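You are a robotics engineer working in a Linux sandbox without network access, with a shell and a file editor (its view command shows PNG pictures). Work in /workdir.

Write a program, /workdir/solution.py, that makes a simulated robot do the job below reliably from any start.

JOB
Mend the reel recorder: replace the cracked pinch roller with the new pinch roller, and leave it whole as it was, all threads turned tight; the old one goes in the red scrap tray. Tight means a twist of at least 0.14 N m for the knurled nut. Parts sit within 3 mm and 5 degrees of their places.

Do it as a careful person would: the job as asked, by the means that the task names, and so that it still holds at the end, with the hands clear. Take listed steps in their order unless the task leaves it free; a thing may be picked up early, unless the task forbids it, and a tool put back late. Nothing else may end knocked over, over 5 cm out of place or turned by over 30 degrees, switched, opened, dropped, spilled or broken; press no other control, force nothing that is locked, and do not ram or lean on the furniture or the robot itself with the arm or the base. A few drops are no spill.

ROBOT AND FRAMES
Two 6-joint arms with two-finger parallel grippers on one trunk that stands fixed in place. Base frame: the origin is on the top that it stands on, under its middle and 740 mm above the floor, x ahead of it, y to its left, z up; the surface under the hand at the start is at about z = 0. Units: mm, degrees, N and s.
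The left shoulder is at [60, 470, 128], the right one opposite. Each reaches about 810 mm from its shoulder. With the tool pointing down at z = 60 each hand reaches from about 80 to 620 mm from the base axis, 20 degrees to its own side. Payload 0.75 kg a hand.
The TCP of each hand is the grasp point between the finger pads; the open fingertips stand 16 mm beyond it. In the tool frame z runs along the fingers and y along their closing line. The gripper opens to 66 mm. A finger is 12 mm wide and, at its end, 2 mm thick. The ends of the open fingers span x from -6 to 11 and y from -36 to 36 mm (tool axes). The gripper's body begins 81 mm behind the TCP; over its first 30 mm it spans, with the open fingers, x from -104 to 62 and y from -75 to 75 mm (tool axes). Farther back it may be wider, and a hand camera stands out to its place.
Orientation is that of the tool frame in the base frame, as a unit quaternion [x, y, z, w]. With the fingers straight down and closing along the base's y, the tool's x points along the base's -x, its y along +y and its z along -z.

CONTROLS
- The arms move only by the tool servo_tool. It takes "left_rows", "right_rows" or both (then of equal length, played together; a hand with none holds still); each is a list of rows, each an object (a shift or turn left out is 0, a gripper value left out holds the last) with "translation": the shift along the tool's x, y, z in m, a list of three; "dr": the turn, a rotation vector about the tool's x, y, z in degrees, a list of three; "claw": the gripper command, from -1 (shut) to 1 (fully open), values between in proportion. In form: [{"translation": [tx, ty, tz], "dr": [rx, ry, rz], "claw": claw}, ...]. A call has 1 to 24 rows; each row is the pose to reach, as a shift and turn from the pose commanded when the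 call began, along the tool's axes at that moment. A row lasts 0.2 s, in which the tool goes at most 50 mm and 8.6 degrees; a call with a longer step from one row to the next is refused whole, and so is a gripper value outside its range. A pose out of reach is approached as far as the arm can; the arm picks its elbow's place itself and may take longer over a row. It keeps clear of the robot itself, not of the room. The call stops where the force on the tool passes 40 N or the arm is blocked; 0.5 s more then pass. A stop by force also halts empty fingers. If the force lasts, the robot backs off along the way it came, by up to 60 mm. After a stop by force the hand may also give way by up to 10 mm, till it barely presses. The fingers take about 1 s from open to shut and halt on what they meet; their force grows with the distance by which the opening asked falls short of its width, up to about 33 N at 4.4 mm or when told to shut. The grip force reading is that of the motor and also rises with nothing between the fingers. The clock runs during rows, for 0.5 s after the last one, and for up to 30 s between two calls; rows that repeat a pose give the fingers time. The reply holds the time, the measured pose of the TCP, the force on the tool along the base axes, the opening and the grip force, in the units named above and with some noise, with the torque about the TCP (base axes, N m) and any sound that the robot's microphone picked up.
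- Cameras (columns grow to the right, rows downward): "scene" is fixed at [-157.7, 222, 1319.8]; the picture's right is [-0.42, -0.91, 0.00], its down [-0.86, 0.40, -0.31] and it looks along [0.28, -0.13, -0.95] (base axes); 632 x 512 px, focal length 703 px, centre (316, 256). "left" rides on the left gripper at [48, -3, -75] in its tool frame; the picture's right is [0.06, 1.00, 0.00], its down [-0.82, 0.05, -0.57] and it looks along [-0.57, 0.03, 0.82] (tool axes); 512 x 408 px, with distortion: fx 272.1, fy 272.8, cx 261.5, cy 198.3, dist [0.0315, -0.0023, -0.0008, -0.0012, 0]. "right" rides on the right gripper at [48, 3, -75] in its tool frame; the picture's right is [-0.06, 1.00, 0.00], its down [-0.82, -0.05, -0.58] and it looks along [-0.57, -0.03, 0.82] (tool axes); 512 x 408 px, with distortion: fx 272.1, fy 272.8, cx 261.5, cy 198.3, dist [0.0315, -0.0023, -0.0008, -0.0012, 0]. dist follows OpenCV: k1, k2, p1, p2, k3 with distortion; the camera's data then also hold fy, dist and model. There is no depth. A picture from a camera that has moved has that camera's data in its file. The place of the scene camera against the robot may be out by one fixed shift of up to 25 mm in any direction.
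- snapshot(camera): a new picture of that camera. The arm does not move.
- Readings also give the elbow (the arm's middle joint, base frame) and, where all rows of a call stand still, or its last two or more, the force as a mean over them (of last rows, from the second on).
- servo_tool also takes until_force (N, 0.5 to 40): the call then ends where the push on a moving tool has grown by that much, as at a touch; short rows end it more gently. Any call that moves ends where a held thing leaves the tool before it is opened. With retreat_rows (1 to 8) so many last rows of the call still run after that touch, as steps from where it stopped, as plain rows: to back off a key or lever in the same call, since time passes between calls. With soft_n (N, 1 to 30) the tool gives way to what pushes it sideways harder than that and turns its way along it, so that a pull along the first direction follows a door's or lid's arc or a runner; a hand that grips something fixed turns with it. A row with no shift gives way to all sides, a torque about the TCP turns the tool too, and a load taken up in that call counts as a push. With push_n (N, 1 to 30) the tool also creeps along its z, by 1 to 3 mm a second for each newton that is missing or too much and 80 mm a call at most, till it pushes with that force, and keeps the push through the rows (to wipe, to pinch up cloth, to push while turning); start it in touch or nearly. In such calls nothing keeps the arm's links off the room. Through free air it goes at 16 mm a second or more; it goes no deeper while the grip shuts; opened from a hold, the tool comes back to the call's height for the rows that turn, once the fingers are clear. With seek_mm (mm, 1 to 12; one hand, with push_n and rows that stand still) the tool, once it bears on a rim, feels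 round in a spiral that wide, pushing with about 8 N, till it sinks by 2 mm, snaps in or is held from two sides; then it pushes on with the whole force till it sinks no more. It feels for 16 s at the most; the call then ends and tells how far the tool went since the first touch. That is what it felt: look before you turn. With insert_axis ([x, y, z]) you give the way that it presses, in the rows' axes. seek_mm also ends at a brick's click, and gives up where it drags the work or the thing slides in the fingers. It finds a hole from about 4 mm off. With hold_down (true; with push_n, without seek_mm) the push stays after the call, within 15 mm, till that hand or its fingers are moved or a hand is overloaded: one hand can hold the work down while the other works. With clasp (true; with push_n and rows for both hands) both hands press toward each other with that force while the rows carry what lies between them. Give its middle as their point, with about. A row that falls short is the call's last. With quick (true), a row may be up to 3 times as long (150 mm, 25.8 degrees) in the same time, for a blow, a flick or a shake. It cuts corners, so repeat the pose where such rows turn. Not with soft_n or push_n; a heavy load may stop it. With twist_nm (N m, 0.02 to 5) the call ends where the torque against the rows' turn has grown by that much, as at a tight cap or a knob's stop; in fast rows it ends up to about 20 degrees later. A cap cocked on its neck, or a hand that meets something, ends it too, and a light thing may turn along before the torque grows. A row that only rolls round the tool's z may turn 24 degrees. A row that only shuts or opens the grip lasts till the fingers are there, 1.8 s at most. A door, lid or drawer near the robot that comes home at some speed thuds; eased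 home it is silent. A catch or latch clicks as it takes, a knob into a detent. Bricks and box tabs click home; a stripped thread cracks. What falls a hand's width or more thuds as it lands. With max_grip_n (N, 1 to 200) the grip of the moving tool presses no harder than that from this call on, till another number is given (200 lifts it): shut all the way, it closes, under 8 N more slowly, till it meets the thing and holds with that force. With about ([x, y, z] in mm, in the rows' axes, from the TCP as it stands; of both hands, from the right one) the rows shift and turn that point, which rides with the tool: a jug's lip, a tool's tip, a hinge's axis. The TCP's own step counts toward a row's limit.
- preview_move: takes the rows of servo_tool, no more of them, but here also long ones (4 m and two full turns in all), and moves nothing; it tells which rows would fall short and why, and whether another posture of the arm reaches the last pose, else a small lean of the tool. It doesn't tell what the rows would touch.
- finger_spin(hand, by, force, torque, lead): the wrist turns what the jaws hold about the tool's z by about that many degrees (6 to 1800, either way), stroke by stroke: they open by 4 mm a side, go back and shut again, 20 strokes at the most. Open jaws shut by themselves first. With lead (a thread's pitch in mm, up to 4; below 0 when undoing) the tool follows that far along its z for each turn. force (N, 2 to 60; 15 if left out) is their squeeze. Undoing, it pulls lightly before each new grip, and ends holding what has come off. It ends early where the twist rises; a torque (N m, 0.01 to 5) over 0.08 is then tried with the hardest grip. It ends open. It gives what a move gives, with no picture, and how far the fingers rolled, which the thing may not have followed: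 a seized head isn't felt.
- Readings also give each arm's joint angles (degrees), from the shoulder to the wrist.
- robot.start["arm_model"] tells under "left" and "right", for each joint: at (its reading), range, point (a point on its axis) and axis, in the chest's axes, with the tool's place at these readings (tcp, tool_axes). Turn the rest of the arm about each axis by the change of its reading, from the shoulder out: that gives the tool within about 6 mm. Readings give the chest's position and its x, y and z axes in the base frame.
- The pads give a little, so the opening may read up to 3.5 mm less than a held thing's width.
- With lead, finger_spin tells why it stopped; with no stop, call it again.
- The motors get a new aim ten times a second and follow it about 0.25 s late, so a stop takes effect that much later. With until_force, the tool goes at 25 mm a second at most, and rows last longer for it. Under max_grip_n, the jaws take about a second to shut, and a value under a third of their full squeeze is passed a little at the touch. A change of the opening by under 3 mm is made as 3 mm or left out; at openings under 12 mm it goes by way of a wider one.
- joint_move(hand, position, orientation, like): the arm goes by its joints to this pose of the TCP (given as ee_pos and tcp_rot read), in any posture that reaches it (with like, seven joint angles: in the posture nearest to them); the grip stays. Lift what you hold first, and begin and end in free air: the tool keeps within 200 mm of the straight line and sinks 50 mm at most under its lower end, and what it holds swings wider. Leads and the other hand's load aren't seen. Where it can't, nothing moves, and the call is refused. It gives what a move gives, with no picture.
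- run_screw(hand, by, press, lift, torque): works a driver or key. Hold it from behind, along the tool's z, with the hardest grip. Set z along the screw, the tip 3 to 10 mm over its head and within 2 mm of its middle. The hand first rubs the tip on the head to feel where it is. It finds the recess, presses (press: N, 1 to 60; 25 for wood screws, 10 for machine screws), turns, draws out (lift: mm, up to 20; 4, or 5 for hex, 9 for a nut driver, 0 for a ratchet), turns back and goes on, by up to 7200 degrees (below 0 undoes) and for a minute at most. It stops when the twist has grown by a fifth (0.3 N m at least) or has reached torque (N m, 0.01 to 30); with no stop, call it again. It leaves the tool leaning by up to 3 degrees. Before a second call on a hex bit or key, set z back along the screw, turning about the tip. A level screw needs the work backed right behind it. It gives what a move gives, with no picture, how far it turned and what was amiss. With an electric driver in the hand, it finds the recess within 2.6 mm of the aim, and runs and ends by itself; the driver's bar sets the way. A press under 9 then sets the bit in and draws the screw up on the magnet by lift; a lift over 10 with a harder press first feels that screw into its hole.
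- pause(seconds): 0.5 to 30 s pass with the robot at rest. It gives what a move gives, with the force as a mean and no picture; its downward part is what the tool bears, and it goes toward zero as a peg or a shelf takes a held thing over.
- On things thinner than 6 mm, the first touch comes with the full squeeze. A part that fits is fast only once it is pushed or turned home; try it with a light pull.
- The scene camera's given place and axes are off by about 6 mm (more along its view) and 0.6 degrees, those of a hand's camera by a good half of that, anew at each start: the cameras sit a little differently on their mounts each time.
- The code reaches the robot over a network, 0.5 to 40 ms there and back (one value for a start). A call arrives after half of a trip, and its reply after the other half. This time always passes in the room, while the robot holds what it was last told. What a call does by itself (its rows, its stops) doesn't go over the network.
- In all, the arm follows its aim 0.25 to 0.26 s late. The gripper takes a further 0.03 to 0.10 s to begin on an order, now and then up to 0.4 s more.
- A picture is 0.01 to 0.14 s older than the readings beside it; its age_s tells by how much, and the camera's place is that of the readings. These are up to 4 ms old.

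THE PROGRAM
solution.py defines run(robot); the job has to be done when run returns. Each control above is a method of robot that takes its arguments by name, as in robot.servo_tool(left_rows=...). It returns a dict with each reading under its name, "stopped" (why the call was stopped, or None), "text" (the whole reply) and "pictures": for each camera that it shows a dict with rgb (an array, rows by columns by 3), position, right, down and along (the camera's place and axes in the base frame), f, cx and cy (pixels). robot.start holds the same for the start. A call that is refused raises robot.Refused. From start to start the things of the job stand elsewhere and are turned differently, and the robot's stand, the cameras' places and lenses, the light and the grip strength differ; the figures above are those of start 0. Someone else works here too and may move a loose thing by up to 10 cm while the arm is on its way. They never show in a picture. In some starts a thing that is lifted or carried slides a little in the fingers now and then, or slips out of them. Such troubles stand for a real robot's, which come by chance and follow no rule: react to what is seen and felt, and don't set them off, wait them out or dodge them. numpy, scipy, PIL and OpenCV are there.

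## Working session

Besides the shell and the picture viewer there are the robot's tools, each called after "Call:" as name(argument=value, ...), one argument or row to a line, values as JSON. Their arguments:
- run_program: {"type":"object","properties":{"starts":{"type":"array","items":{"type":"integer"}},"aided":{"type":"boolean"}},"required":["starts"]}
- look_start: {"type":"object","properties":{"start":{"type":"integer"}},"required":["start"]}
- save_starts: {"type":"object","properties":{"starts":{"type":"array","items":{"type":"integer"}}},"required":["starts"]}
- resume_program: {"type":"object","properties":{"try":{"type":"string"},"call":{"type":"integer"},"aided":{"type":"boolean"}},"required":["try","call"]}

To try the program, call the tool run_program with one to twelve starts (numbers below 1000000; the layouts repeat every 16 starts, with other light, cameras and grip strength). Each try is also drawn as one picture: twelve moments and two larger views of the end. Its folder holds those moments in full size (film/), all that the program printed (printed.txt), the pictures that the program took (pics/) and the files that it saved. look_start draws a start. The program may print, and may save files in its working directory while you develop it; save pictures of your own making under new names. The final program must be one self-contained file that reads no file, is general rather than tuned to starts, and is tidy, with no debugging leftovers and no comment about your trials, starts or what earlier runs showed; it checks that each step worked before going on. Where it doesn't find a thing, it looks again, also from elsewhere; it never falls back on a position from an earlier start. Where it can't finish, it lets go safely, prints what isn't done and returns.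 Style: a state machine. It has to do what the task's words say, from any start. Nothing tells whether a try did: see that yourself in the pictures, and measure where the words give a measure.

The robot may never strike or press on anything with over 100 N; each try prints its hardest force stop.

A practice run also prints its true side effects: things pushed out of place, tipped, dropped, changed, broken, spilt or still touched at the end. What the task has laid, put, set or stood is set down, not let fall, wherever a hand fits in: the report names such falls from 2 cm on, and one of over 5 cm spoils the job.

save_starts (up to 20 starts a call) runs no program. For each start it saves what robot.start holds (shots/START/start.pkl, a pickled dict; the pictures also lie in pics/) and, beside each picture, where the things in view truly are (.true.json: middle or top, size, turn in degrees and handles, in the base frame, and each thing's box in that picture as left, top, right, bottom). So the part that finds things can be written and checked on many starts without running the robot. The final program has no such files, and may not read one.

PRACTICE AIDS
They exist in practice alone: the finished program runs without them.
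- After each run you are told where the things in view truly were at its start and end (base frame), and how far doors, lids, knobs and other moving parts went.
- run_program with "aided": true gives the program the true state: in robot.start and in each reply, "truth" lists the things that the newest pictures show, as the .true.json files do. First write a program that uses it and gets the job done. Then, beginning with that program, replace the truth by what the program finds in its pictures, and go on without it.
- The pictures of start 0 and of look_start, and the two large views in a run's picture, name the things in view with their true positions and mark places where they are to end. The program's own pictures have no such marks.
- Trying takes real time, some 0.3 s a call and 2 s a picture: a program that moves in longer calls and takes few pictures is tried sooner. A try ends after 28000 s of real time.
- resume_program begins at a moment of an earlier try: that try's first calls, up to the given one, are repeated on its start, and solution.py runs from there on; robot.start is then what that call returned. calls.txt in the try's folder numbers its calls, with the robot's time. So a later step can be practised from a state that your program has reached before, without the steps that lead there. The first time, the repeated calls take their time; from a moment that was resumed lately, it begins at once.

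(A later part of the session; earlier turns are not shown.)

```bash
cd /workdir; wc -l dev/src/*; cat dev/build.sh; cat dev/ed.py
```

```text
   11 dev/src/00_head.py
  127 dev/src/10_geometry.py
   76 dev/src/20_shapes.py
  198 dev/src/30_vision.py
  397 dev/src/35_parts.py
  338 dev/src/40_arm.py
   92 dev/src/50_bench.py
  367 dev/src/60_hands.py
  201 dev/src/70_job.py
 1807 total
#!/bin/sh
# build.sh [extra files]  -> solution.py
cd /workdir/dev; cat src/*.py "$@" > ../solution.py
def sub(f,a,b):
    f='/workdir/dev/src/'+[x for x in __import__('os').listdir('/workdir/dev/src') if x.startswith(f)][0]
    s=open(f).read(); assert s.count(a)==1,(f,a,s.count(a)); open(f,'w').write(s.replace(a,b))
```

```bash
cd /workdir/dev/src; cat 00_head.py 10_geometry.py 20_shapes.py 30_vision.py
```

```text
"""Mends the reel recorder: replaces its cracked pinch roller and puts everything back as it was.

A state machine takes off the head cover, the knurled nut and the dust washer, puts the cracked roller in the
scrap tray, and builds the recorder up again round the new roller. The arms' readings are too rough for this,
so each hand camera keeps measuring the hand against an edge model of the recorder. Units: mm, degrees, N.
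"""

from collections import Counter
from enum import Enum
from itertools import product

import cv2
import numpy as np
from scipy.ndimage import gaussian_filter, map_coordinates
from scipy.spatial.transform import Rotation


class Trouble(Exception):
    """A step cannot be completed."""


# ---------------------------------------------------------------- geometry

def turn(vector):
    """Rotation matrix of a rotation vector given in degrees."""
    return cv2.Rodrigues(np.radians(np.asarray(vector, float)))[0]


def turn_of(matrix):
    """Rotation vector, in degrees, of a rotation matrix."""
    return Rotation.from_matrix(matrix).as_rotvec(degrees=True)


def frame(place=(0, 0, 0), axes=np.eye(3)):
    pose = np.eye(4)
    pose[:3, :3], pose[:3, 3] = axes, place
    return pose


def carry(pose, points):
    """Points of the frame `pose`, expressed in its parent frame."""
    return np.asarray(points, float) @ pose[:3, :3].T + pose[:3, 3]


def inverse(pose):
    return frame(-pose[:3, :3].T @ pose[:3, 3], pose[:3, :3].T)


def nudged(pose, step):
    """The pose shifted by step[:3] and turned about its own origin by step[3:], in the parent's axes."""
    return frame(pose[:3, 3] + step[:3], turn(step[3:]) @ pose[:3, :3])


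def step_between(start, end):
    return np.r_[end[:3, 3] - start[:3, 3], turn_of(end[:3, :3] @ start[:3, :3].T)]


def hand_down(place, heading):
    """Tool pose with the fingers straight down and the hand camera facing `heading`."""
    return frame(place, turn([0, 0, heading]) @ np.diag([-1.0, 1.0, -1.0]))


def tips_at(place, heading, lean=0.0):
    """Tool pose with the fingertips at a place; a positive lean lifts the side of the hand camera."""
    return hand_down(place, heading) @ frame(axes=turn([0, lean, 0])) @ frame((0, 0, -FINGERTIP))


def raised(pose, rise):
    return nudged(pose, np.array([0, 0, rise, 0, 0, 0]))


def upright(place, yaw=0.0):
    return frame(place, turn([0, 0, yaw]))


def yaw_of(pose):
    return np.degrees(np.arctan2(pose[1, 0], pose[0, 0]))


def lean_of(pose):
    return np.degrees(np.arccos(min(abs(pose[2, 2]), 1.0)))


def wrapped(angle, period=360):
    return (angle + period / 2) % period - period / 2


def apart(a, b):
    """Distance between two places, seen from above."""
    return np.hypot(a[0] - b[0], a[1] - b[1])


def jacobian(function, x, step=1e-3):
    here = function(x)
    return np.stack([(function(x + step * unit) - here) / step for unit in np.eye(len(x))], -1)


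def unit(vectors):
    return vectors / np.maximum(np.linalg.norm(vectors, axis=-1, keepdims=True), 1e-9)


# An outline is an array (n, 3, 3): for each sample its point, the edge's direction there,
# and a direction that leads to the edge's brighter side.

def segment(start, end, brighter, count):
    start, end = np.asarray(start, float), np.asarray(end, float)
    points = start + np.linspace(0.05, 0.95, count)[:, None] * (end - start)
    return np.stack(np.broadcast_arrays(points, unit(end - start), np.asarray(brighter, float)), 1)


def rectangle(x0, x1, y0, y1, z, outward, spacing):
    nx, ny = max(3, int((x1 - x0) / spacing)), max(3, int((y1 - y0) / spacing))
    return np.concatenate([segment((x0, y0, z), (x1, y0, z), (0, -outward, 0), nx),
                           segment((x0, y1, z), (x1, y1, z), (0, outward, 0), nx),
                           segment((x0, y0, z), (x0, y1, z), (-outward, 0, 0), ny),
                           segment((x1, y0, z), (x1, y1, z), (outward, 0, 0), ny)])


def circle(centre, radius, outward, count):
    angle = np.arange(count) * 2 * np.pi / count
    radial = np.stack([np.cos(angle), np.sin(angle), 0 * angle], 1)
    return np.stack([np.asarray(centre) + radius * radial, np.cross([0, 0, 1], radial), outward * radial], 1)


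def carry_outline(pose, outline):
    moved = outline @ pose[:3, :3].T
    moved[:, 0] += pose[:3, 3]
    return moved


def cylinder(x, y, radius, foot, top):
    """Points whose hull is an upright cylinder."""
    return np.concatenate([circle((x, y, z), radius, 1, 20)[:, 0] for z in (foot, top)])


def box(x0, x1, y0, y1, z0, z1):
    return np.array([(x, y, z) for x in (x0, x1) for y in (y0, y1) for z in (z0, z1)], float)


# ---------------------------------------------------------------- shapes of the things
# All work is planned in the recorder's frame: origin on the table under its middle,
# x along its front edge to the right, y from its front edge to its back, z up.

BOARD_TOP = 12.0
DECK_TOP = 66.0
POST = np.array([23.95, -45.9])
POST_TOP = 104.0
ROLLER_SEAT, WASHER_SEAT, NUT_SEAT = 74.0, 87.0, 95.6
THREAD_START = 101.7
PITCH = 1.0
COVER_SEAT = np.array([0.0, -42.95, DECK_TOP])
TRAY_FLOOR, TRAY_RIM = 16.0, 32.0
PLATE_TOP = 70.3
FINGERTIP = 16.0
FULL_OPENING = 66.0

REELS = ((-63.9, 36.95, 100.0), (63.9, 36.95, 20.0))
REEL_TOP = 78.4
LEVELS = (BOARD_TOP, 0.0, DECK_TOP, TRAY_FLOOR, PLATE_TOP, REEL_TOP)  # the heights on which a part may lie
DECK_EDGES = np.concatenate([rectangle(-122, 122, -92.05, 92.05, DECK_TOP, -1, 4),
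                             rectangle(-112.3, -70.5, -76.4, -43.1, DECK_TOP, -1, 3.5)])
PLATE_EDGES = np.concatenate([rectangle(-55.2, 55.2, -62.05, -23.85, z, 1, 2.5) for z in (PLATE_TOP, DECK_TOP)])
REEL_EDGES = np.concatenate(
    [circle((x, y, REEL_TOP), 52.0, -1, 60) for x, y, _ in REELS]
    + [circle((x + 30.95 * np.cos(angle), y + 30.95 * np.sin(angle), REEL_TOP), 14.75, 1, 24)
       for x, y, first in REELS for angle in np.radians(first + np.array([0, 120, 240]))])
REEL_BODIES = [cylinder(x, y, 54, DECK_TOP, REEL_TOP) for x, y, _ in REELS]
PLATE_BODIES = [box(-49, -14, -44, -28, 70, 83), cylinder(24, -30, 3.5, 70, 90)]
COVER_STRIPE = rectangle(-50.05, 50.05, -4.1, 4.1, 47.5, -1, 3)
COVER_BODY = box(-59.5, 59.5, -23.5, 23.5, 0, 48)

# Blocks are rounded rectangles seen from above: (x, y, half length, half width, rounding, top).
BOARD_BLOCK = (0, 18, 300, 125, 0, BOARD_TOP)
RECORDER_BLOCKS = ([(0, 0, 128, 98, 0, DECK_TOP), (0, -43, 55.2, 19.1, 0, PLATE_TOP), (-31.5, -36, 17.5, 8, 0, 83),
                    (24, -30, 0, 0, 3, 90), (*POST, 0, 0, 3, POST_TOP)]
                   + [(x, y, 0, 0, radius, top) for x, y, _ in REELS for radius, top in ((52, REEL_TOP), (9, 87))])
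TRAY_BLOCKS = [(0, 0, 50, 40, 0, TRAY_FLOOR), (48, 0, 2, 40, 0, TRAY_RIM), (-48, 0, 2, 40, 0, TRAY_RIM),
               (0, 38, 50, 2, 0, TRAY_RIM), (0, -38, 50, 2, 0, TRAY_RIM)]

# Silhouette lines of a finger in tool axes, with y counted outward from its pad.
FINGER_BACK = np.array([(8.08, 2.13, 16.0), (14.07, 15.19, -14.0)])
FINGER_END = np.array([(5.5, 0.03, 17.6), (-1.0, 0.03, 15.9)])
FINGER_FRONT = np.array([(-2.8, 0.23, 14.0), (-12.95, 3.06, -14.0)])


def finger_edges(opening):
    edges = []
    for side in (-1, 1):
        for line, brighter, count in ((FINGER_BACK, (0, 0, 1), 18), (FINGER_END, (0, -side, 0), 6),
                                      (FINGER_FRONT, (0, -side, 0), 18)):
            start, end = (line + [0, opening / 2, 0]) * [1, side, 1]
            edges.append(segment(start, end, brighter, count))
    return np.concatenate(edges)


def finger_bodies(opening):
    """Convex pieces, in tool axes, that hide what lies behind the fingers."""
    blade = np.array([(8.1, 0, 16.3), (8.1, 2.1, 16.3), (-2.1, 0, 16.3), (19, 26, -39), (19, 5, -39),
                      (-27, 7, -53), (-27, 50, -53)])
    carriage = box(-27, 24, 14, 90, -60, -38.5)
    return [(piece + [0, opening / 2, 0]) * [1, side, 1] for side in (-1, 1) for piece in (blade, carriage)]


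def hand_points(opening):
    """Points, in tool axes, that cover the underside of the hand."""
    finger = [(x, opening / 2 + y, FINGERTIP - rise) for rise in range(0, 55, 6)
              for x in np.linspace(-2 - 0.36 * rise, 8 + 0.22 * rise, 3) for y in (0, 2 + 0.44 * rise)]
    finger += [(x, opening / 2 + y, -39) for x in (-27, -10, 7, 24) for y in (14, 28, 42)]
    body = [(x, y, -81) for x in np.linspace(-104, 62, 12) for y in np.linspace(0, 75, 6)]
    camera = [(x, y, -60) for x in (40, 58, 76) for y in (0, 12, 24)]
    half = np.array(finger + body + camera)
    return np.concatenate([half, half * [1, -1, 1]])



# ---------------------------------------------------------------- pictures

class View:
    """One picture, its lens, and the pose of its camera."""

    def __init__(self, picture):
        self.rgb = cv2.GaussianBlur(np.asarray(picture["rgb"], np.float32), (0, 0), 0.7)
        self.grey = self.rgb.mean(2)
        self.focal = np.array([picture["f"], picture.get("fy", picture["f"])])
        self.centre = np.array([picture["cx"], picture["cy"]])
        self.lens = np.asarray(picture.get("dist", np.zeros(5)), float)
        axes = np.array([picture["right"], picture["down"], picture["along"]]).T
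        self.reported = frame(picture["position"], Rotation.from_matrix(axes).as_matrix())
        self.pose = self.reported
        self.fingers = self.blind = np.zeros(self.grey.shape, bool)

    def pixels(self, points, pose=None):
        """Where points fall in the picture; those behind the camera fall far outside it."""
        local = carry(inverse(self.pose if pose is None else pose), points)
        depth = np.maximum(local[..., 2], 1.0)
        x, y = local[..., 0] / depth, local[..., 1] / depth
        r2 = np.minimum(x * x + y * y, 3.0)
        k1, k2, p1, p2, k3 = self.lens
        radial = 1 + r2 * (k1 + r2 * (k2 + r2 * k3))
        bent = np.stack([x * radial + 2 * p1 * x * y + p2 * (r2 + 2 * x * x),
                         y * radial + 2 * p2 * x * y + p1 * (r2 + 2 * y * y)], -1)
        return bent * self.focal + self.centre

    def shadow(self, bodies, margin=3, pose=None):
        """Mask of the pixels that convex bodies cover."""
        mask = np.zeros(self.grey.shape, np.uint8)
        for body in bodies:
            corners = np.clip(self.pixels(body, pose), -5000, 5000).astype(np.int32)
            cv2.fillConvexPoly(mask, cv2.convexHull(corners), 1)
        return cv2.dilate(mask, np.ones((2 * margin + 1,) * 2, np.uint8)) > 0

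    def shows(self, pixels, mask=None):
        height, width = self.grey.shape
        inside = np.all((pixels > 3) & (pixels < [width - 4, height - 4]), -1)
        spots = np.where(inside[..., None], pixels, 0).astype(int)
        return inside & ~(self.blind if mask is None else mask)[spots[..., 1], spots[..., 0]]

    def trace(self, outline, pose=None):
        """Pixels of an outline's samples, and unit normals there toward the brighter side."""
        points, along, brighter = outline[:, 0], outline[:, 1], outline[:, 2]
        pixels = self.pixels(points, pose)
        normals = unit(self.pixels(points + 0.1 * along, pose) - pixels) @ [[0, 1], [-1, 0]]
        side = np.sign(np.sum(normals * (self.pixels(points + 0.1 * brighter, pose) - pixels), 1))
        return pixels, normals * side[:, None]

    def colours(self, pixels):
        where = [pixels[..., 1], pixels[..., 0]]
        return np.stack([map_coordinates(self.rgb[..., k], where, order=1, mode="nearest") for k in range(3)], -1)

    def nearest_edges(self, pixels, normals, reach, signed):
        """Offsets along the normals to the clearest edges within reach, and which of them are real."""
        offsets = np.arange(-reach - 1, reach + 1.01, 0.5)
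        line = pixels[:, None] + offsets[:, None] * normals[:, None]
        sideways = (normals @ [[0, 1], [-1, 0]])[:, None]
        profile = sum(self.colours(line + k * sideways) for k in (-1.2, 0, 1.2)) / 3
        slope = profile[:, 2:] - profile[:, :-2]
        slope = np.where(np.reshape(signed, (-1, 1)), slope.mean(-1), np.sqrt(np.mean(slope ** 2, -1)))
        offsets, level = offsets[1:-1], profile[:, 1:-1].mean(-1) + 15
        before, here, after = slope[:, :-2], slope[:, 1:-1], slope[:, 2:]
        peaks = (here >= before) & (here > after) & (here > 0.035 * level[:, 1:-1])
        merit = peaks * np.sqrt(np.abs(here)) * np.exp(-0.5 * (offsets[1:-1] / reach) ** 2)
        rows, best = np.arange(len(pixels)), merit.argmax(1)
        a, b, c = before[rows, best], here[rows, best], after[rows, best]
        return offsets[best + 1] + 0.25 * (a - c) / np.minimum(a - 2 * b + c, -1e-6), peaks[rows, best]

    def from_above(self, centre, half, z, scale):
        """The plane at height z redrawn as a map, rows along y, with a mask of what the picture shows of it."""
        xs = centre[0] + np.arange(-half[0], half[0], 1 / scale)
        ys = centre[1] + np.arange(-half[1], half[1], 1 / scale)
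        grid = np.stack(np.broadcast_arrays(xs[None], ys[:, None], z), -1)
        pixels = self.pixels(grid).astype(np.float32)
        return cv2.remap(self.rgb, pixels[..., 0], pixels[..., 1], cv2.INTER_LINEAR), self.shows(pixels), grid


class Fit:
    """Parameters adjusted, against a Gaussian prior, until a traced outline lies on the picture's edges."""

    def __init__(self, view, trace, visible, prior, spread, reaches, signed=True, start=None):
        weight = np.linalg.inv(spread if np.ndim(spread) == 2 else np.diag(np.square(spread)))
        self.x = np.array(prior if start is None else start, float)
        for reach in reaches:
            pixels, normals = trace(self.x)
            seen = visible(self.x, pixels)
            offsets, real = view.nearest_edges(pixels, normals, reach, signed)
            real &= seen
            slopes = np.einsum("nk,nkp->np", normals, jacobian(lambda x: trace(x)[0], self.x))
            step = np.zeros(len(self.x))
            for scale in np.geomspace(max(reach / 2, 0.6), max(reach / 6, 0.35), 6):
                trust = real / (1 + ((offsets - slopes @ step) / scale) ** 2) ** 1.5 / max(0.6, scale) ** 2
                information = weight + slopes.T @ (slopes * trust[:, None])
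                step = np.linalg.solve(information, slopes.T @ (trust * offsets) + weight @ (prior - self.x))
            self.x = self.x + step
        self.covariance = np.linalg.inv(information)
        self.seen, self.pixels = seen, trace(self.x)[0]
        self.matched = real & (np.abs(offsets - slopes @ step) < 0.7)
        self.count = int(self.matched.sum())
        self.share = self.count / max(seen.sum(), 1)


def search_outline(view, outline, centre, half, z, yaws, scale=0.5):
    """Best places (score, x, y, yaw) of a roughly flat outline near the plane at height z."""
    extent = np.abs(outline[:, 0, :2]).max() * 1.3
    colours, shown, grid = view.from_above(centre, np.add(half, extent), z, scale)
    level = np.log(cv2.GaussianBlur(colours.mean(2), (0, 0), 0.7) + 15)
    slope = np.stack(np.gradient(level)[::-1], -1)
    shown = cv2.erode(shown.astype(np.uint8), np.ones((3, 3), np.uint8))
    slope *= (shown / (np.linalg.norm(slope, axis=-1) + 0.04))[..., None]
    slope = cv2.GaussianBlur(slope.astype(np.float32), (0, 0), 1.2)
    eye, middle = view.pose[:3, 3], int(extent * scale)
    found = []
    for yaw in yaws:
        turned = carry_outline(upright((*centre, 0), yaw), outline)
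        flat = eye + (turned[:, 0] - eye) * (z - eye[2]) / (turned[:, 0, 2:] - eye[2])
        spots = np.clip(np.rint((flat[:, :2] - centre) * scale).astype(int) + middle, 0, 2 * middle)
        stencil = np.zeros((2 * middle + 1, 2 * middle + 1, 2), np.float32)
        np.add.at(stencil, (spots[:, 1], spots[:, 0]), turned[:, 2, :2])
        score = cv2.matchTemplate(slope, stencil, cv2.TM_CCORR)
        row, column = np.unravel_index(score.argmax(), score.shape)
        found.append((score.max() / len(outline), *grid[row + middle, column + middle, :2], yaw))
    return sorted(found, reverse=True)


def edge_field(colours):
    """For each pixel a complex number, of size near 1 on any clear edge, at twice the angle of the edge's normal."""
    down, right = np.gradient(np.log(colours + 25), axis=(0, 1))
    doubled = np.mean((right + 1j * down) ** 2, -1)
    return doubled / (np.abs(doubled) + 0.012 ** 2)


def search_rings(view, radii, centre, half, z, count, scale=1.5):
    """Best middles (x, y) of concentric circular edges, of any contrast, in the plane at height z."""
    colours, shown, grid = view.from_above(centre, (half, half), z, scale)
    doubled = edge_field(cv2.GaussianBlur(colours, (0, 0), 0.8)) * shown
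    span = np.arange(-int(max(radii) * scale) - 3, int(max(radii) * scale) + 4)
    offsets = span[None] + 1j * span[:, None]
    rings = [np.exp(-0.5 * ((np.abs(offsets) - radius * scale) / 0.7) ** 2) for radius in radii]
    stencil = sum(ring / ring.sum() for ring in rings) * np.exp(2j * np.angle(offsets)) / len(rings)
    score = cv2.filter2D(doubled.real, -1, stencil.real) + cv2.filter2D(doubled.imag, -1, stencil.imag)
    peaks = (score == cv2.dilate(score, np.ones((9, 9)))) & (score > 0.25)
    return grid[peaks][np.argsort(-score[peaks])[:count], :2]


class Recorder:
    """What the recorder looks like in its present state."""

    def __init__(self):
        self.covered = True
        self.stack_top = 107.0

    def outline(self):
        own = carry_outline(frame(COVER_SEAT), COVER_STRIPE) if self.covered else PLATE_EDGES
        return np.concatenate([own, DECK_EDGES, REEL_EDGES])

    def unhidden(self, view, pose, pixels):
        edges = self.outline()
        heights = edges[:, 0, 2]
        if self.covered:
            tall = [COVER_BODY + COVER_SEAT]
        else:
            tall = PLATE_BODIES + [cylinder(*POST, 13, 72, self.stack_top), cylinder(*POST, 4, 70, POST_TOP)]
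        shown = (view.shows(pixels)
                 & (view.shows(pixels, view.shadow(tall, 2, pose)) | (heights > POST_TOP))
                 & (view.shows(pixels, view.shadow(REEL_BODIES, 1, pose)) | (heights >= REEL_TOP)))
        if not self.covered:
            # The dark head plate stands out by its foot on the near sides and by its top on the far ones.
            plate = slice(len(PLATE_EDGES))
            near = np.sum(edges[plate, 2] * (pose[:3, 3] - edges[plate, 0]), 1) > 0
            shown[plate] &= near == (heights[plate] == DECK_TOP)
        return shown

    def fit_camera(self, view, spread, reaches, start=None):
        """Fits the step from view.pose to the camera's true pose."""
        edges = self.outline()
        return Fit(view, lambda x: view.trace(edges, nudged(view.pose, x)),
                   lambda x, pixels: self.unhidden(view, nudged(view.pose, x), pixels),
                   np.zeros(6), spread, reaches, signed=edges[:, 0, 2] != REEL_TOP, start=start)

    def search(self, view, centre, half, yaws, tries=3):
        """Poses, in the frame of view.pose, where the recorder may stand; the likeliest first."""
        found = search_outline(view, self.outline(), np.asarray(centre, float), half, DECK_TOP, yaws)
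        return [upright((x, y, 0), yaw) for _, x, y, yaw in found[:tries]]

    def find_from_afar(self, view, lean=0.5):
        """The recorder's rough pose in the base frame, or None; the camera's axes are good to `lean` degrees."""
        best = None
        for place in self.search(view, (330, 0), (280, 380), range(0, 360, 3)):
            view.pose = inverse(place) @ view.reported
            fit = self.fit_camera(view, [20, 20, 20, lean, lean, 2], (10, 7, 5, 4, 3, 2) if lean > 1 else (5, 4, 3, 2))
            if fit.share > 0.35 and (best is None or fit.count > best[0]):
                best = fit.count, view.reported @ inverse(nudged(view.pose, fit.x))
        return None if best is None else upright((*best[1][:2, 3], 0), yaw_of(best[1]))
```

```bash
cd /workdir/dev/src; cat 35_parts.py
```

```text
# ---------------------------------------------------------------- the loose things

# How far the shift and turn of a part may be from those expected.
LYING = [3, 3, 0.4, 0.3, 0.3, 6]
PROPPED = [5, 5, 8, 10, 10, 6]
ON_POST = [0.3, 0.3, 2.5, 0.3, 0.3, 1]


class Part:
    """A piece of the recorder. Its pose has the origin in the middle of its foot."""

    SURE_COUNT = 45
    postures = ()  # other ways in which it may come to rest after a fall, each modelled as a part of its own

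    def __init__(self, name, width, height, grip_level, squeeze, seat=(0, 0, 0), entry_level=0):
        self.name, self.width, self.height = name, width, height
        self.grip_level, self.squeeze, self.seat = grip_level, squeeze, np.array(seat)
        self.entry_level, self.clear_level = entry_level, max(entry_level, POST_TOP) + 14
        self.pose = frame(seat)
        self.mounted, self.known = True, True
        self.holder, self.held = None, None

    @property
    def place(self):
        return (self.holder.tool() @ self.held if self.holder else self.pose)[:3, 3]

    @property
    def seated(self):
        return self.known and self.mounted and not self.holder and abs(self.place[2] - self.seat[2]) < 1.8

    @property
    def over_seat(self):
        """Where the fingertips are when they hold the part clear over its seat."""
        return np.array([*self.seat[:2], self.clear_level + self.grip_level])

    @property
    def overlap(self):
        """How far the fingertips reach down past the top of the held part."""
        return FINGERTIP - carry(self.held, (0, 0, self.height))[2]

    def grasp(self, heading, lean=0.0):
        middle = carry(self.pose, (0, 0, self.height / 2))
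        return tips_at(middle + [0, 0, self.grip_level - self.height / 2 + 0.1 * abs(lean)], heading, lean)

    def hand_for(self, place, heading):
        """The tool pose that holds the part upright with its foot at a place."""
        hand = inverse(self.held)
        return upright(place, heading + 180 - yaw_of(hand)) @ hand

    def take_into(self, arm):
        """Notes the part as held; the pads centre and square it along their closing line."""
        in_hand = inverse(arm.tool()) @ self.pose
        up, across = unit(in_hand[:3, 2] * (1, 0, 1)), (0, np.copysign(1, in_hand[1, 1]), 0)
        self.held = frame(in_hand[:3, 3] * (1, 0, 1), np.column_stack([np.cross(across, up), across, up]))
        self.holder, arm.part = arm, self

    def leave_hand(self):
        self.settle_at(self.holder.tool() @ self.held)
        self.holder.part = self.holder = None

    def fills(self, opening):
        return self.width - 6 < opening < self.width + 1.5

    def facing(self, eye):
        """Which of its edges can be seen from a point in its own frame: the top ones and the near foot."""
        points, outward = self.edges[:, 0], self.edges[:, 2]
        return (points[:, 2] > self.height / 2) | (np.sum(outward * unit(eye - points), 1) > 0.05)

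    def fit(self, view, pose, spread, reaches, hidden=()):
        """Fits the part's edges near a pose; the result has .pose and tells by .good and .sure if it is there."""
        mask = view.fingers | view.shadow(hidden, 2)

        def trace(x):
            return view.trace(carry_outline(nudged(pose, x), self.edges))

        def visible(x, pixels):
            return view.shows(pixels, mask) & self.facing(carry(inverse(nudged(pose, x)), view.pose[:3, 3]))

        fit = Fit(view, trace, visible, np.zeros(6), spread, reaches, signed=False)
        fit.pose = nudged(pose, fit.x)
        fit.good = fit.count >= 30 and fit.share >= 0.42 and self.has_its_colours(view, fit.pose, mask)
        fit.sure = fit.good and fit.count >= self.SURE_COUNT and fit.share >= 0.68
        return fit

    def colour_at(self, view, pose, points, mask):
        """The median colour of the part at some of its points, or None where they are hidden."""
        pixels = view.pixels(carry(pose, points))
        shown = view.shows(pixels, mask)
        return np.median(view.colours(pixels[shown]), 0) + 4 if shown.sum() >= 4 else None

    def fit_in_hand(self, view):
        """Fits the held part, which the pads keep centred and square along their closing line."""
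        axes = np.kron(np.eye(2), view.tool[:3, :3])
        spread = axes @ np.diag(np.square([1.5, 0.3, 2.5, 0.3, 3.0, 0.3])) @ axes.T
        pose = view.tool @ self.held
        fit = self.fit(view, pose, spread, (3, 2, 2), self.hidden_at(pose))
        if fit.sure and np.linalg.norm(fit.x[:3]) < 2:
            return fit
        others = [self.fit(view, raised(pose, -drop), spread, (7, 5, 3, 2, 2), self.hidden_at(pose))
                  for drop in np.arange(-3, self.overlap, 2)]
        fit = max([fit] + others, key=lambda other: (other.good, other.count - 5 * (other is not fit)))
        if np.linalg.norm(fit.pose[:3, 3] - pose[:3, 3]) > 2:
            fit = self.fit(view, fit.pose, spread, (3, 2, 2), self.hidden_at(fit.pose))
        return fit

    def hidden_at(self, pose):
        return []

    def has_its_colours(self, view, pose, mask):
        return True

    def fits_at_home(self, view):
        return []

    def fits_around(self, view, bench, centre, reach):
        return [self.fit(view, pose, LYING, (4, 3, 2)) for pose in self.candidates(view, bench, centre, reach)]

    def settle_at(self, pose):
        self.pose = pose if lean_of(pose) > 2 else upright(pose[:3, 3], yaw_of(pose))

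    def find(self, view, bench, centre, reach):
        """Looks for the part where it should be, then within `reach` mm of `centre`; keeps what it finds."""
        fits = self.fits_at_home(view)
        if not self.mounted:
            fits.append(self.fit(view, self.pose, PROPPED if lean_of(self.pose) > 2 else LYING, (5, 3, 2)))
        fits = [fit for fit in fits if (fit.good if self.known else fit.sure)]
        if not any(fit.sure or self.mounted for fit in fits):
            fits += [fit for fit in self.fits_around(view, bench, centre, reach) if fit.sure]
        fits = [fit for fit in fits if not bench.taken(fit.pose[:3, 3], self)]
        if fits:
            self.settle_at(max(fits, key=lambda fit: fit.share * min(fit.count, 80)).pose)
        self.known = bool(fits)
        return self.known


class Disc(Part):
    """A round part with a bore, which sits on the post."""

    # Shifts and turns of the hand that free the part where it catches on its way down.
    WIGGLE = [(1.5, 0, 6), (1, 1, 12), (0, 0, 18), (-1, -1, 12), (0, -1.5, 6), (0, 0, 0),
              (0, 1.5, -6), (-1, 1, -12), (0, 0, -18), (1, -1, -12), (-1.5, 0, -6), (0, 0, 0)]

    def __init__(self, name, radius, inner, height, grip_level, squeeze, seat, boss=0.0):
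        super().__init__(name, 2 * radius, height, grip_level, squeeze, (*POST, seat), POST_TOP)
        self.radii = (radius, inner)
        self.edges = np.concatenate([circle((0, 0, height), radius, 1, 48), circle((0, 0, boss), radius, 1, 48),
                                     circle((0, 0, height), inner, 1, 32)])
        self.body = cylinder(0, 0, radius + 0.5, 0, height)
        self.foot = self.room = np.vstack([circle((0, 0, 0), radius, 1, 8)[:, 0], np.zeros(3)])
        self.block = (0, 0, 0, 0, radius, height)
        self.on_rim = DiscOnRim(self, boss)
        self.postures = [self.on_rim]

    def usual_heading(self, arm):
        """The fingers close along the deck's front edge, as the capstan stands close behind the post."""
        return 90

    def ways_round(self, arm):
        """Headings from which it can be gripped, each with its width that way and a price in mm of room."""
        return [(heading, self.width, abs(heading - 90) / 200) for heading in arm.headings]

    def hidden_at(self, pose):
        top = pose[2, 3] + self.height
        return [cylinder(*POST, 3.2, top, POST_TOP)] if apart(pose[:3, 3], POST) < 3 and top < POST_TOP else []

    def fits_at_home(self, view):
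        if apart(self.pose[:3, 3], POST) > 25:
            return []
        levels = [self.pose[2, 3]] if self.mounted and self.known else np.arange(self.seat[2], POST_TOP + 1, 3.5)
        poses = [frame((*POST, level)) for level in levels]
        return [self.fit(view, pose, ON_POST, (4, 3, 2), self.hidden_at(pose)) for pose in poses]

    def candidates(self, view, bench, centre, reach):
        return [frame((*middle, level)) for level in LEVELS
                for middle in search_rings(view, self.radii, centre, reach, level + self.height, 6)
                if abs(bench.surface(middle, self) - level) < 3]

    def settle_at(self, pose):
        self.mounted = apart(pose[:3, 3], POST) < 2 and self.seat[2] - 3 < pose[2, 3] < POST_TOP + 1
        self.pose = frame((*POST, pose[2, 3])) if self.mounted else frame(pose[:3, 3])

    def has_its_colours(self, view, pose, mask):
        hub, rim = (self.colour_at(view, pose, circle((0, 0, self.height), radius, 1, 24)[:, 0], mask)
                    for radius in (4.8, 8.3))
        return hub is not None and rim is not None and self.looks_like(hub, rim)

    def looks_like(self, hub, rim):
        """Nut and washer are of one pale colour all over."""
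        return warmth(rim) < 0.25 and abs(warmth(hub) - warmth(rim)) < 0.06


class DiscOnRim(Part):
    """A disc that has fallen and stands on its rim, its axis along y."""

    SURE_COUNT = 62

    def __init__(self, disc, boss):
        radius, inner = disc.radii
        super().__init__(disc.name, disc.height, 2 * radius, 0.6 * radius, disc.squeeze)
        self.boss = boss
        self.mounted = self.known = False
        half = np.array([0, 0, (disc.height - boss) / 2])
        rings = [circle(side * half, ring, 1, count) for side in (-1, 1) for ring, count in ((radius, 48), (inner, 20))]
        tread = [segment(point - half, point + half, outward, 6)[1:-1]
                 for point, _, outward in circle((0, 0, 0), radius, 1, 30)]
        tipped = frame((0, 0, radius), turn((90, 0, 0)))
        self.edges = carry_outline(tipped, np.concatenate(rings + tread))
        self.body = carry(tipped, disc.body - (0, 0, disc.height / 2))
        self.foot = box(-radius, radius, -half[2], half[2], 0, 0)
        self.room = np.concatenate([2.5 * disc.foot, disc.foot])
        self.block = (0, 0, radius, half[2], 0, 2 * radius)

    def usual_heading(self, arm):
        return 90

    def ways_round(self, arm):
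        """By its faces, or across its diameter where a face stands against something."""
        middle = arm.headings.mean()
        return [(middle + wrapped(yaw_of(self.pose) + swing - middle, 180), width, price)
                for swing, width, price in ((0, self.width, 0), (90, self.height, 6))]

    def fills(self, opening):
        return self.width - 6 < opening < self.height + 1.5

    def facing(self, eye):
        """From one or many points: the rings of the near face, the near half of the far rim, and the tread's sides."""
        points, along, outward = np.moveaxis(self.edges, 1, 0)
        sight = unit(eye[..., None, :] - points)
        radial, axial = np.sum(outward * sight, -1), np.sign(points[:, 1]) * sight[..., 1]
        on_tread = np.hypot(points[:, 0], points[:, 2] - self.height / 2) > self.height / 2 - 0.1
        return np.where(np.abs(along[:, 1]) > 0.5, np.abs(radial) < 0.105, (axial > 0.15) | (on_tread & (radial > 0)))

    def candidates(self, view, bench, centre, reach):
        """Tries its outline, turned every way, on the free surfaces wherever the picture shows bent edges."""
        span = np.arange(-reach, reach, 2.0)
        spots = np.stack(np.meshgrid(span, span), -1).reshape(-1, 2) + centre
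        spots = np.column_stack([spots, bench.heights(spots, 0, self)])
        pixels = view.pixels(spots + (0, 0, 0.6 * self.height))
        free = view.shows(pixels) & (bench.heights(spots, 1.5, self) == spots[:, 2])
        doubled = edge_field(view.rgb)
        bends = gaussian_filter(np.abs(doubled), 7) - np.abs(gaussian_filter(doubled, 7))
        doubled = gaussian_filter(doubled, 0.8) - gaussian_filter(doubled, 12)
        spots = spots[free][np.argsort(-bends[tuple(pixels[free].astype(int).T[::-1])])[:2500]]
        scores, yaws = [], range(0, 180, 12)
        for yaw in yaws:
            axes = turn((0, 0, yaw))
            spot, sample = np.nonzero(self.facing((view.pose[:3, 3] - spots) @ axes))
            edges = self.edges[sample] @ axes.T
            edges[:, 0] += spots[spot]
            pixels, normals = view.trace(edges)
            column, row = np.clip(np.rint(pixels).astype(int), 0, np.array(view.grey.shape[::-1]) - 1).T
            agreement = (doubled[row, column] * (normals @ [1, -1j]) ** 2).real * view.shows(pixels)
            scores.append(np.bincount(spot, agreement, len(spots)))
        found = []
        for k in np.argsort(-np.max(scores, 0)):
            if len(found) < 8 and all(apart(spots[k], pose[:3, 3]) > 8 for pose in found):
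                found.append(upright(spots[k], yaws[np.argmax([score[k] for score in scores])]))
        return found

    def toward_foot(self, view):
        """The way along its axis to the side where the boss of its foot stands out, as seen edge on."""
        def bulge(side):
            y = side * (self.width - self.boss) / 2 + side * 0.6 * self.boss
            boss, before, behind = (
                view.colours(view.pixels(carry(self.pose, [(x, y, self.height / 2) for x in across]))).mean(0)
                for across in (range(-4, 5), (-10, -9), (9, 10)))
            return min(np.linalg.norm(boss - before), np.linalg.norm(boss - behind))

        return max((-1, 1), key=bulge) * self.pose[:3, 1]


class Nut(Disc):
    """The knurled nut, which stands on a low boss."""

    def __init__(self):
        sizes, boss = ("knurled nut", 12.2, 3.2, 11.0, 2.0, 200, NUT_SEAT), 1.9
        super().__init__(*sizes, boss)
        self.upside_down = other = Disc(*sizes)
        other.edges[:48, 0, 2] -= boss
        other.pose, other.mounted, other.known = np.eye(4), False, False
        self.postures.append(other)

    def find(self, view, bench, centre, reach):
        """Does not count as found where it lies upside down, which shows in how high its bore stands over its rim."""
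        if super().find(view, bench, centre, reach) and not self.mounted:
            right, wrong = (shape.fit(view, self.pose, LYING, (5, 3, 2)) for shape in (self, self.upside_down))
            self.upside_down.pose, self.upside_down.known = self.pose, wrong.count > right.count + 10
            self.known = not self.upside_down.known
        return self.known


def warmth(colour):
    return (colour[0] - colour[2]) / (colour[0] + colour[2])


class NewRoller(Disc):
    def looks_like(self, hub, rim):
        """Black rubber round a brass hub."""
        return warmth(hub) > 0.3 and warmth(rim) < 0.22 and rim[0] < 0.65 * hub[0]


class CrackedRoller(Disc):
    def looks_like(self, hub, rim):
        """Brown rubber round a brass hub."""
        return warmth(hub) > 0.3 and warmth(rim) >= 0.22 and rim[0] > 0.3 * hub[0]


class Cover(Part):
    """The black head cover, with a light stripe along its top."""

    WIGGLE = [(1.5, 0, 0), (1.5, 1.5, 0.8), (0, 1.5, 0.8), (-1.5, 1.5, 0), (-1.5, 0, -0.8), (-1.5, -1.5, -0.8),
              (0, -1.5, 0), (1.5, -1.5, 0), (0, 0, 0)]

    def __init__(self):
        super().__init__("head cover", 45.0, 47.0, 12.0, 200, COVER_SEAT, 72.7)
        self.edges = np.concatenate([rectangle(-50.1, 50.1, -4.1, 4.1, 47.45, 1, 2.5)]
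                                    + [segment((-56, 22.1 * k, 45.4), (56, 22.1 * k, 45.4), (0, k, 0), 38) for k in (-1, 1)]
                                    + [segment((57.8 * k, -20, 45.9), (57.8 * k, 20, 45.9), (k, 0, 0), 14) for k in (-1, 1)])
        self.body = COVER_BODY
        self.foot = self.room = np.array(list(product(np.linspace(-58.5, 58.5, 9), np.linspace(-22.5, 22.5, 4), [0])))
        self.block = (0, 0, 58.5, 22.5, 0, 47)

    def usual_heading(self, arm):
        return 90 + 90 * arm.sign

    def fits_at_home(self, view):
        if apart(self.pose[:3, 3], self.seat) > 30:
            return []
        rises = (0,) if self.mounted and self.known else (0, 6)
        return [self.fit(view, frame(self.seat + [0, 0, rise]), [1.5, 1.5, 2, 1, 1, 1], (7, 5, 3, 2)) for rise in rises]

    def candidates(self, view, centre, reach, level):
        stripe = carry_outline(frame((0, 0, level)), COVER_STRIPE)
        yaws = yaw_of(self.pose) + np.arange(-88, 90, 4)
        found = search_outline(view, stripe, np.asarray(centre), (reach, reach), level + self.height, yaws, 0.7)
        return [upright((x, y, level), yaw) for _, x, y, yaw in found[:3]]

    def fits_around(self, view, bench, centre, reach):
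        """Tries it flat on each surface, and then propped up on something."""
        poses = [pose for level in LEVELS + (40.0, 92.0) for pose in self.candidates(view, centre, reach, level)]
        fits = [self.fit(view, pose, LYING, (4, 3, 2)) for pose in poses
                if abs(bench.surface(pose[:2, 3], self) - pose[2, 3]) < 3]
        if not any(fit.sure for fit in fits):
            fits = [self.fit(view, pose, PROPPED, (9, 6, 4, 3, 2)) for pose in poses]
        return fits

    def settle_at(self, pose):
        self.mounted = apart(pose[:3, 3], self.seat) < 5 and pose[2, 3] < self.seat[2] + 10
        super().settle_at(pose)

    def has_its_colours(self, view, pose, mask):
        along = np.linspace(-45, 45, 16)
        stripe, top = (self.colour_at(view, pose, [(x, y, self.height) for x in along for y in across], mask)
                       for across in ((0,), (-8, 8)))
        return stripe is not None and top is not None and stripe.mean() > 1.15 * top.mean()


class Tray:
    """The red scrap tray."""

    name = "red scrap tray"
    postures = ()

    def __init__(self, hint):
        self.pose, self.known = frame(hint), False

    @property
    def middle(self):
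        return np.array([*self.pose[:2, 3], TRAY_FLOOR])

    def holds(self, part):
        return part.known and np.all(np.abs(carry(inverse(self.pose), part.place) - (0, 0, TRAY_FLOOR)) < (42, 32, 6))

    def find(self, view, bench, centre, reach):
        """Lays its rectangle over as much red, and as little else, as the picture allows."""
        scale, size = 0.5, 67
        colours, shown, grid = view.from_above(centre, (reach + size,) * 2, TRAY_RIM - 2, scale)
        red, green, blue = np.moveaxis(colours, -1, 0)
        is_red = (red - green > 0.25 * red + 8) & (green - blue < 0.22 * (red - green))
        shown &= np.any(np.abs(grid[..., :2]) > (128, 98), -1)
        evidence = (np.where(is_red, 1.0, -0.7) * shown).astype(np.float32)
        reluctance = 0.02 * np.linalg.norm(grid[..., :2] - self.pose[:2, 3], axis=-1)
        span = np.arange(-size, size + 1, 1 / scale)
        offsets = np.stack(np.broadcast_arrays(span[None], span[:, None], 0.0), -1)
        found = []
        for change in range(-90, 90, 5):
            yaw = yaw_of(self.pose) + change
            stencil = np.all(np.abs(offsets @ turn([0, 0, yaw]))[..., :2] < (50.5, 40.5), -1).astype(np.float32)
            score = cv2.filter2D(evidence, -1, stencil, borderType=cv2.BORDER_CONSTANT) - reluctance
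            found.append(((score.max() - 0.2 * abs(change)) / stencil.sum(), *grid.reshape(-1, 3)[score.argmax(), :2], yaw))
        self.score, x, y, yaw = max(found)
        self.known = self.score > 0.35
        if self.known:
            self.pose = upright((x, y, 0), yaw)
        return self.known
```

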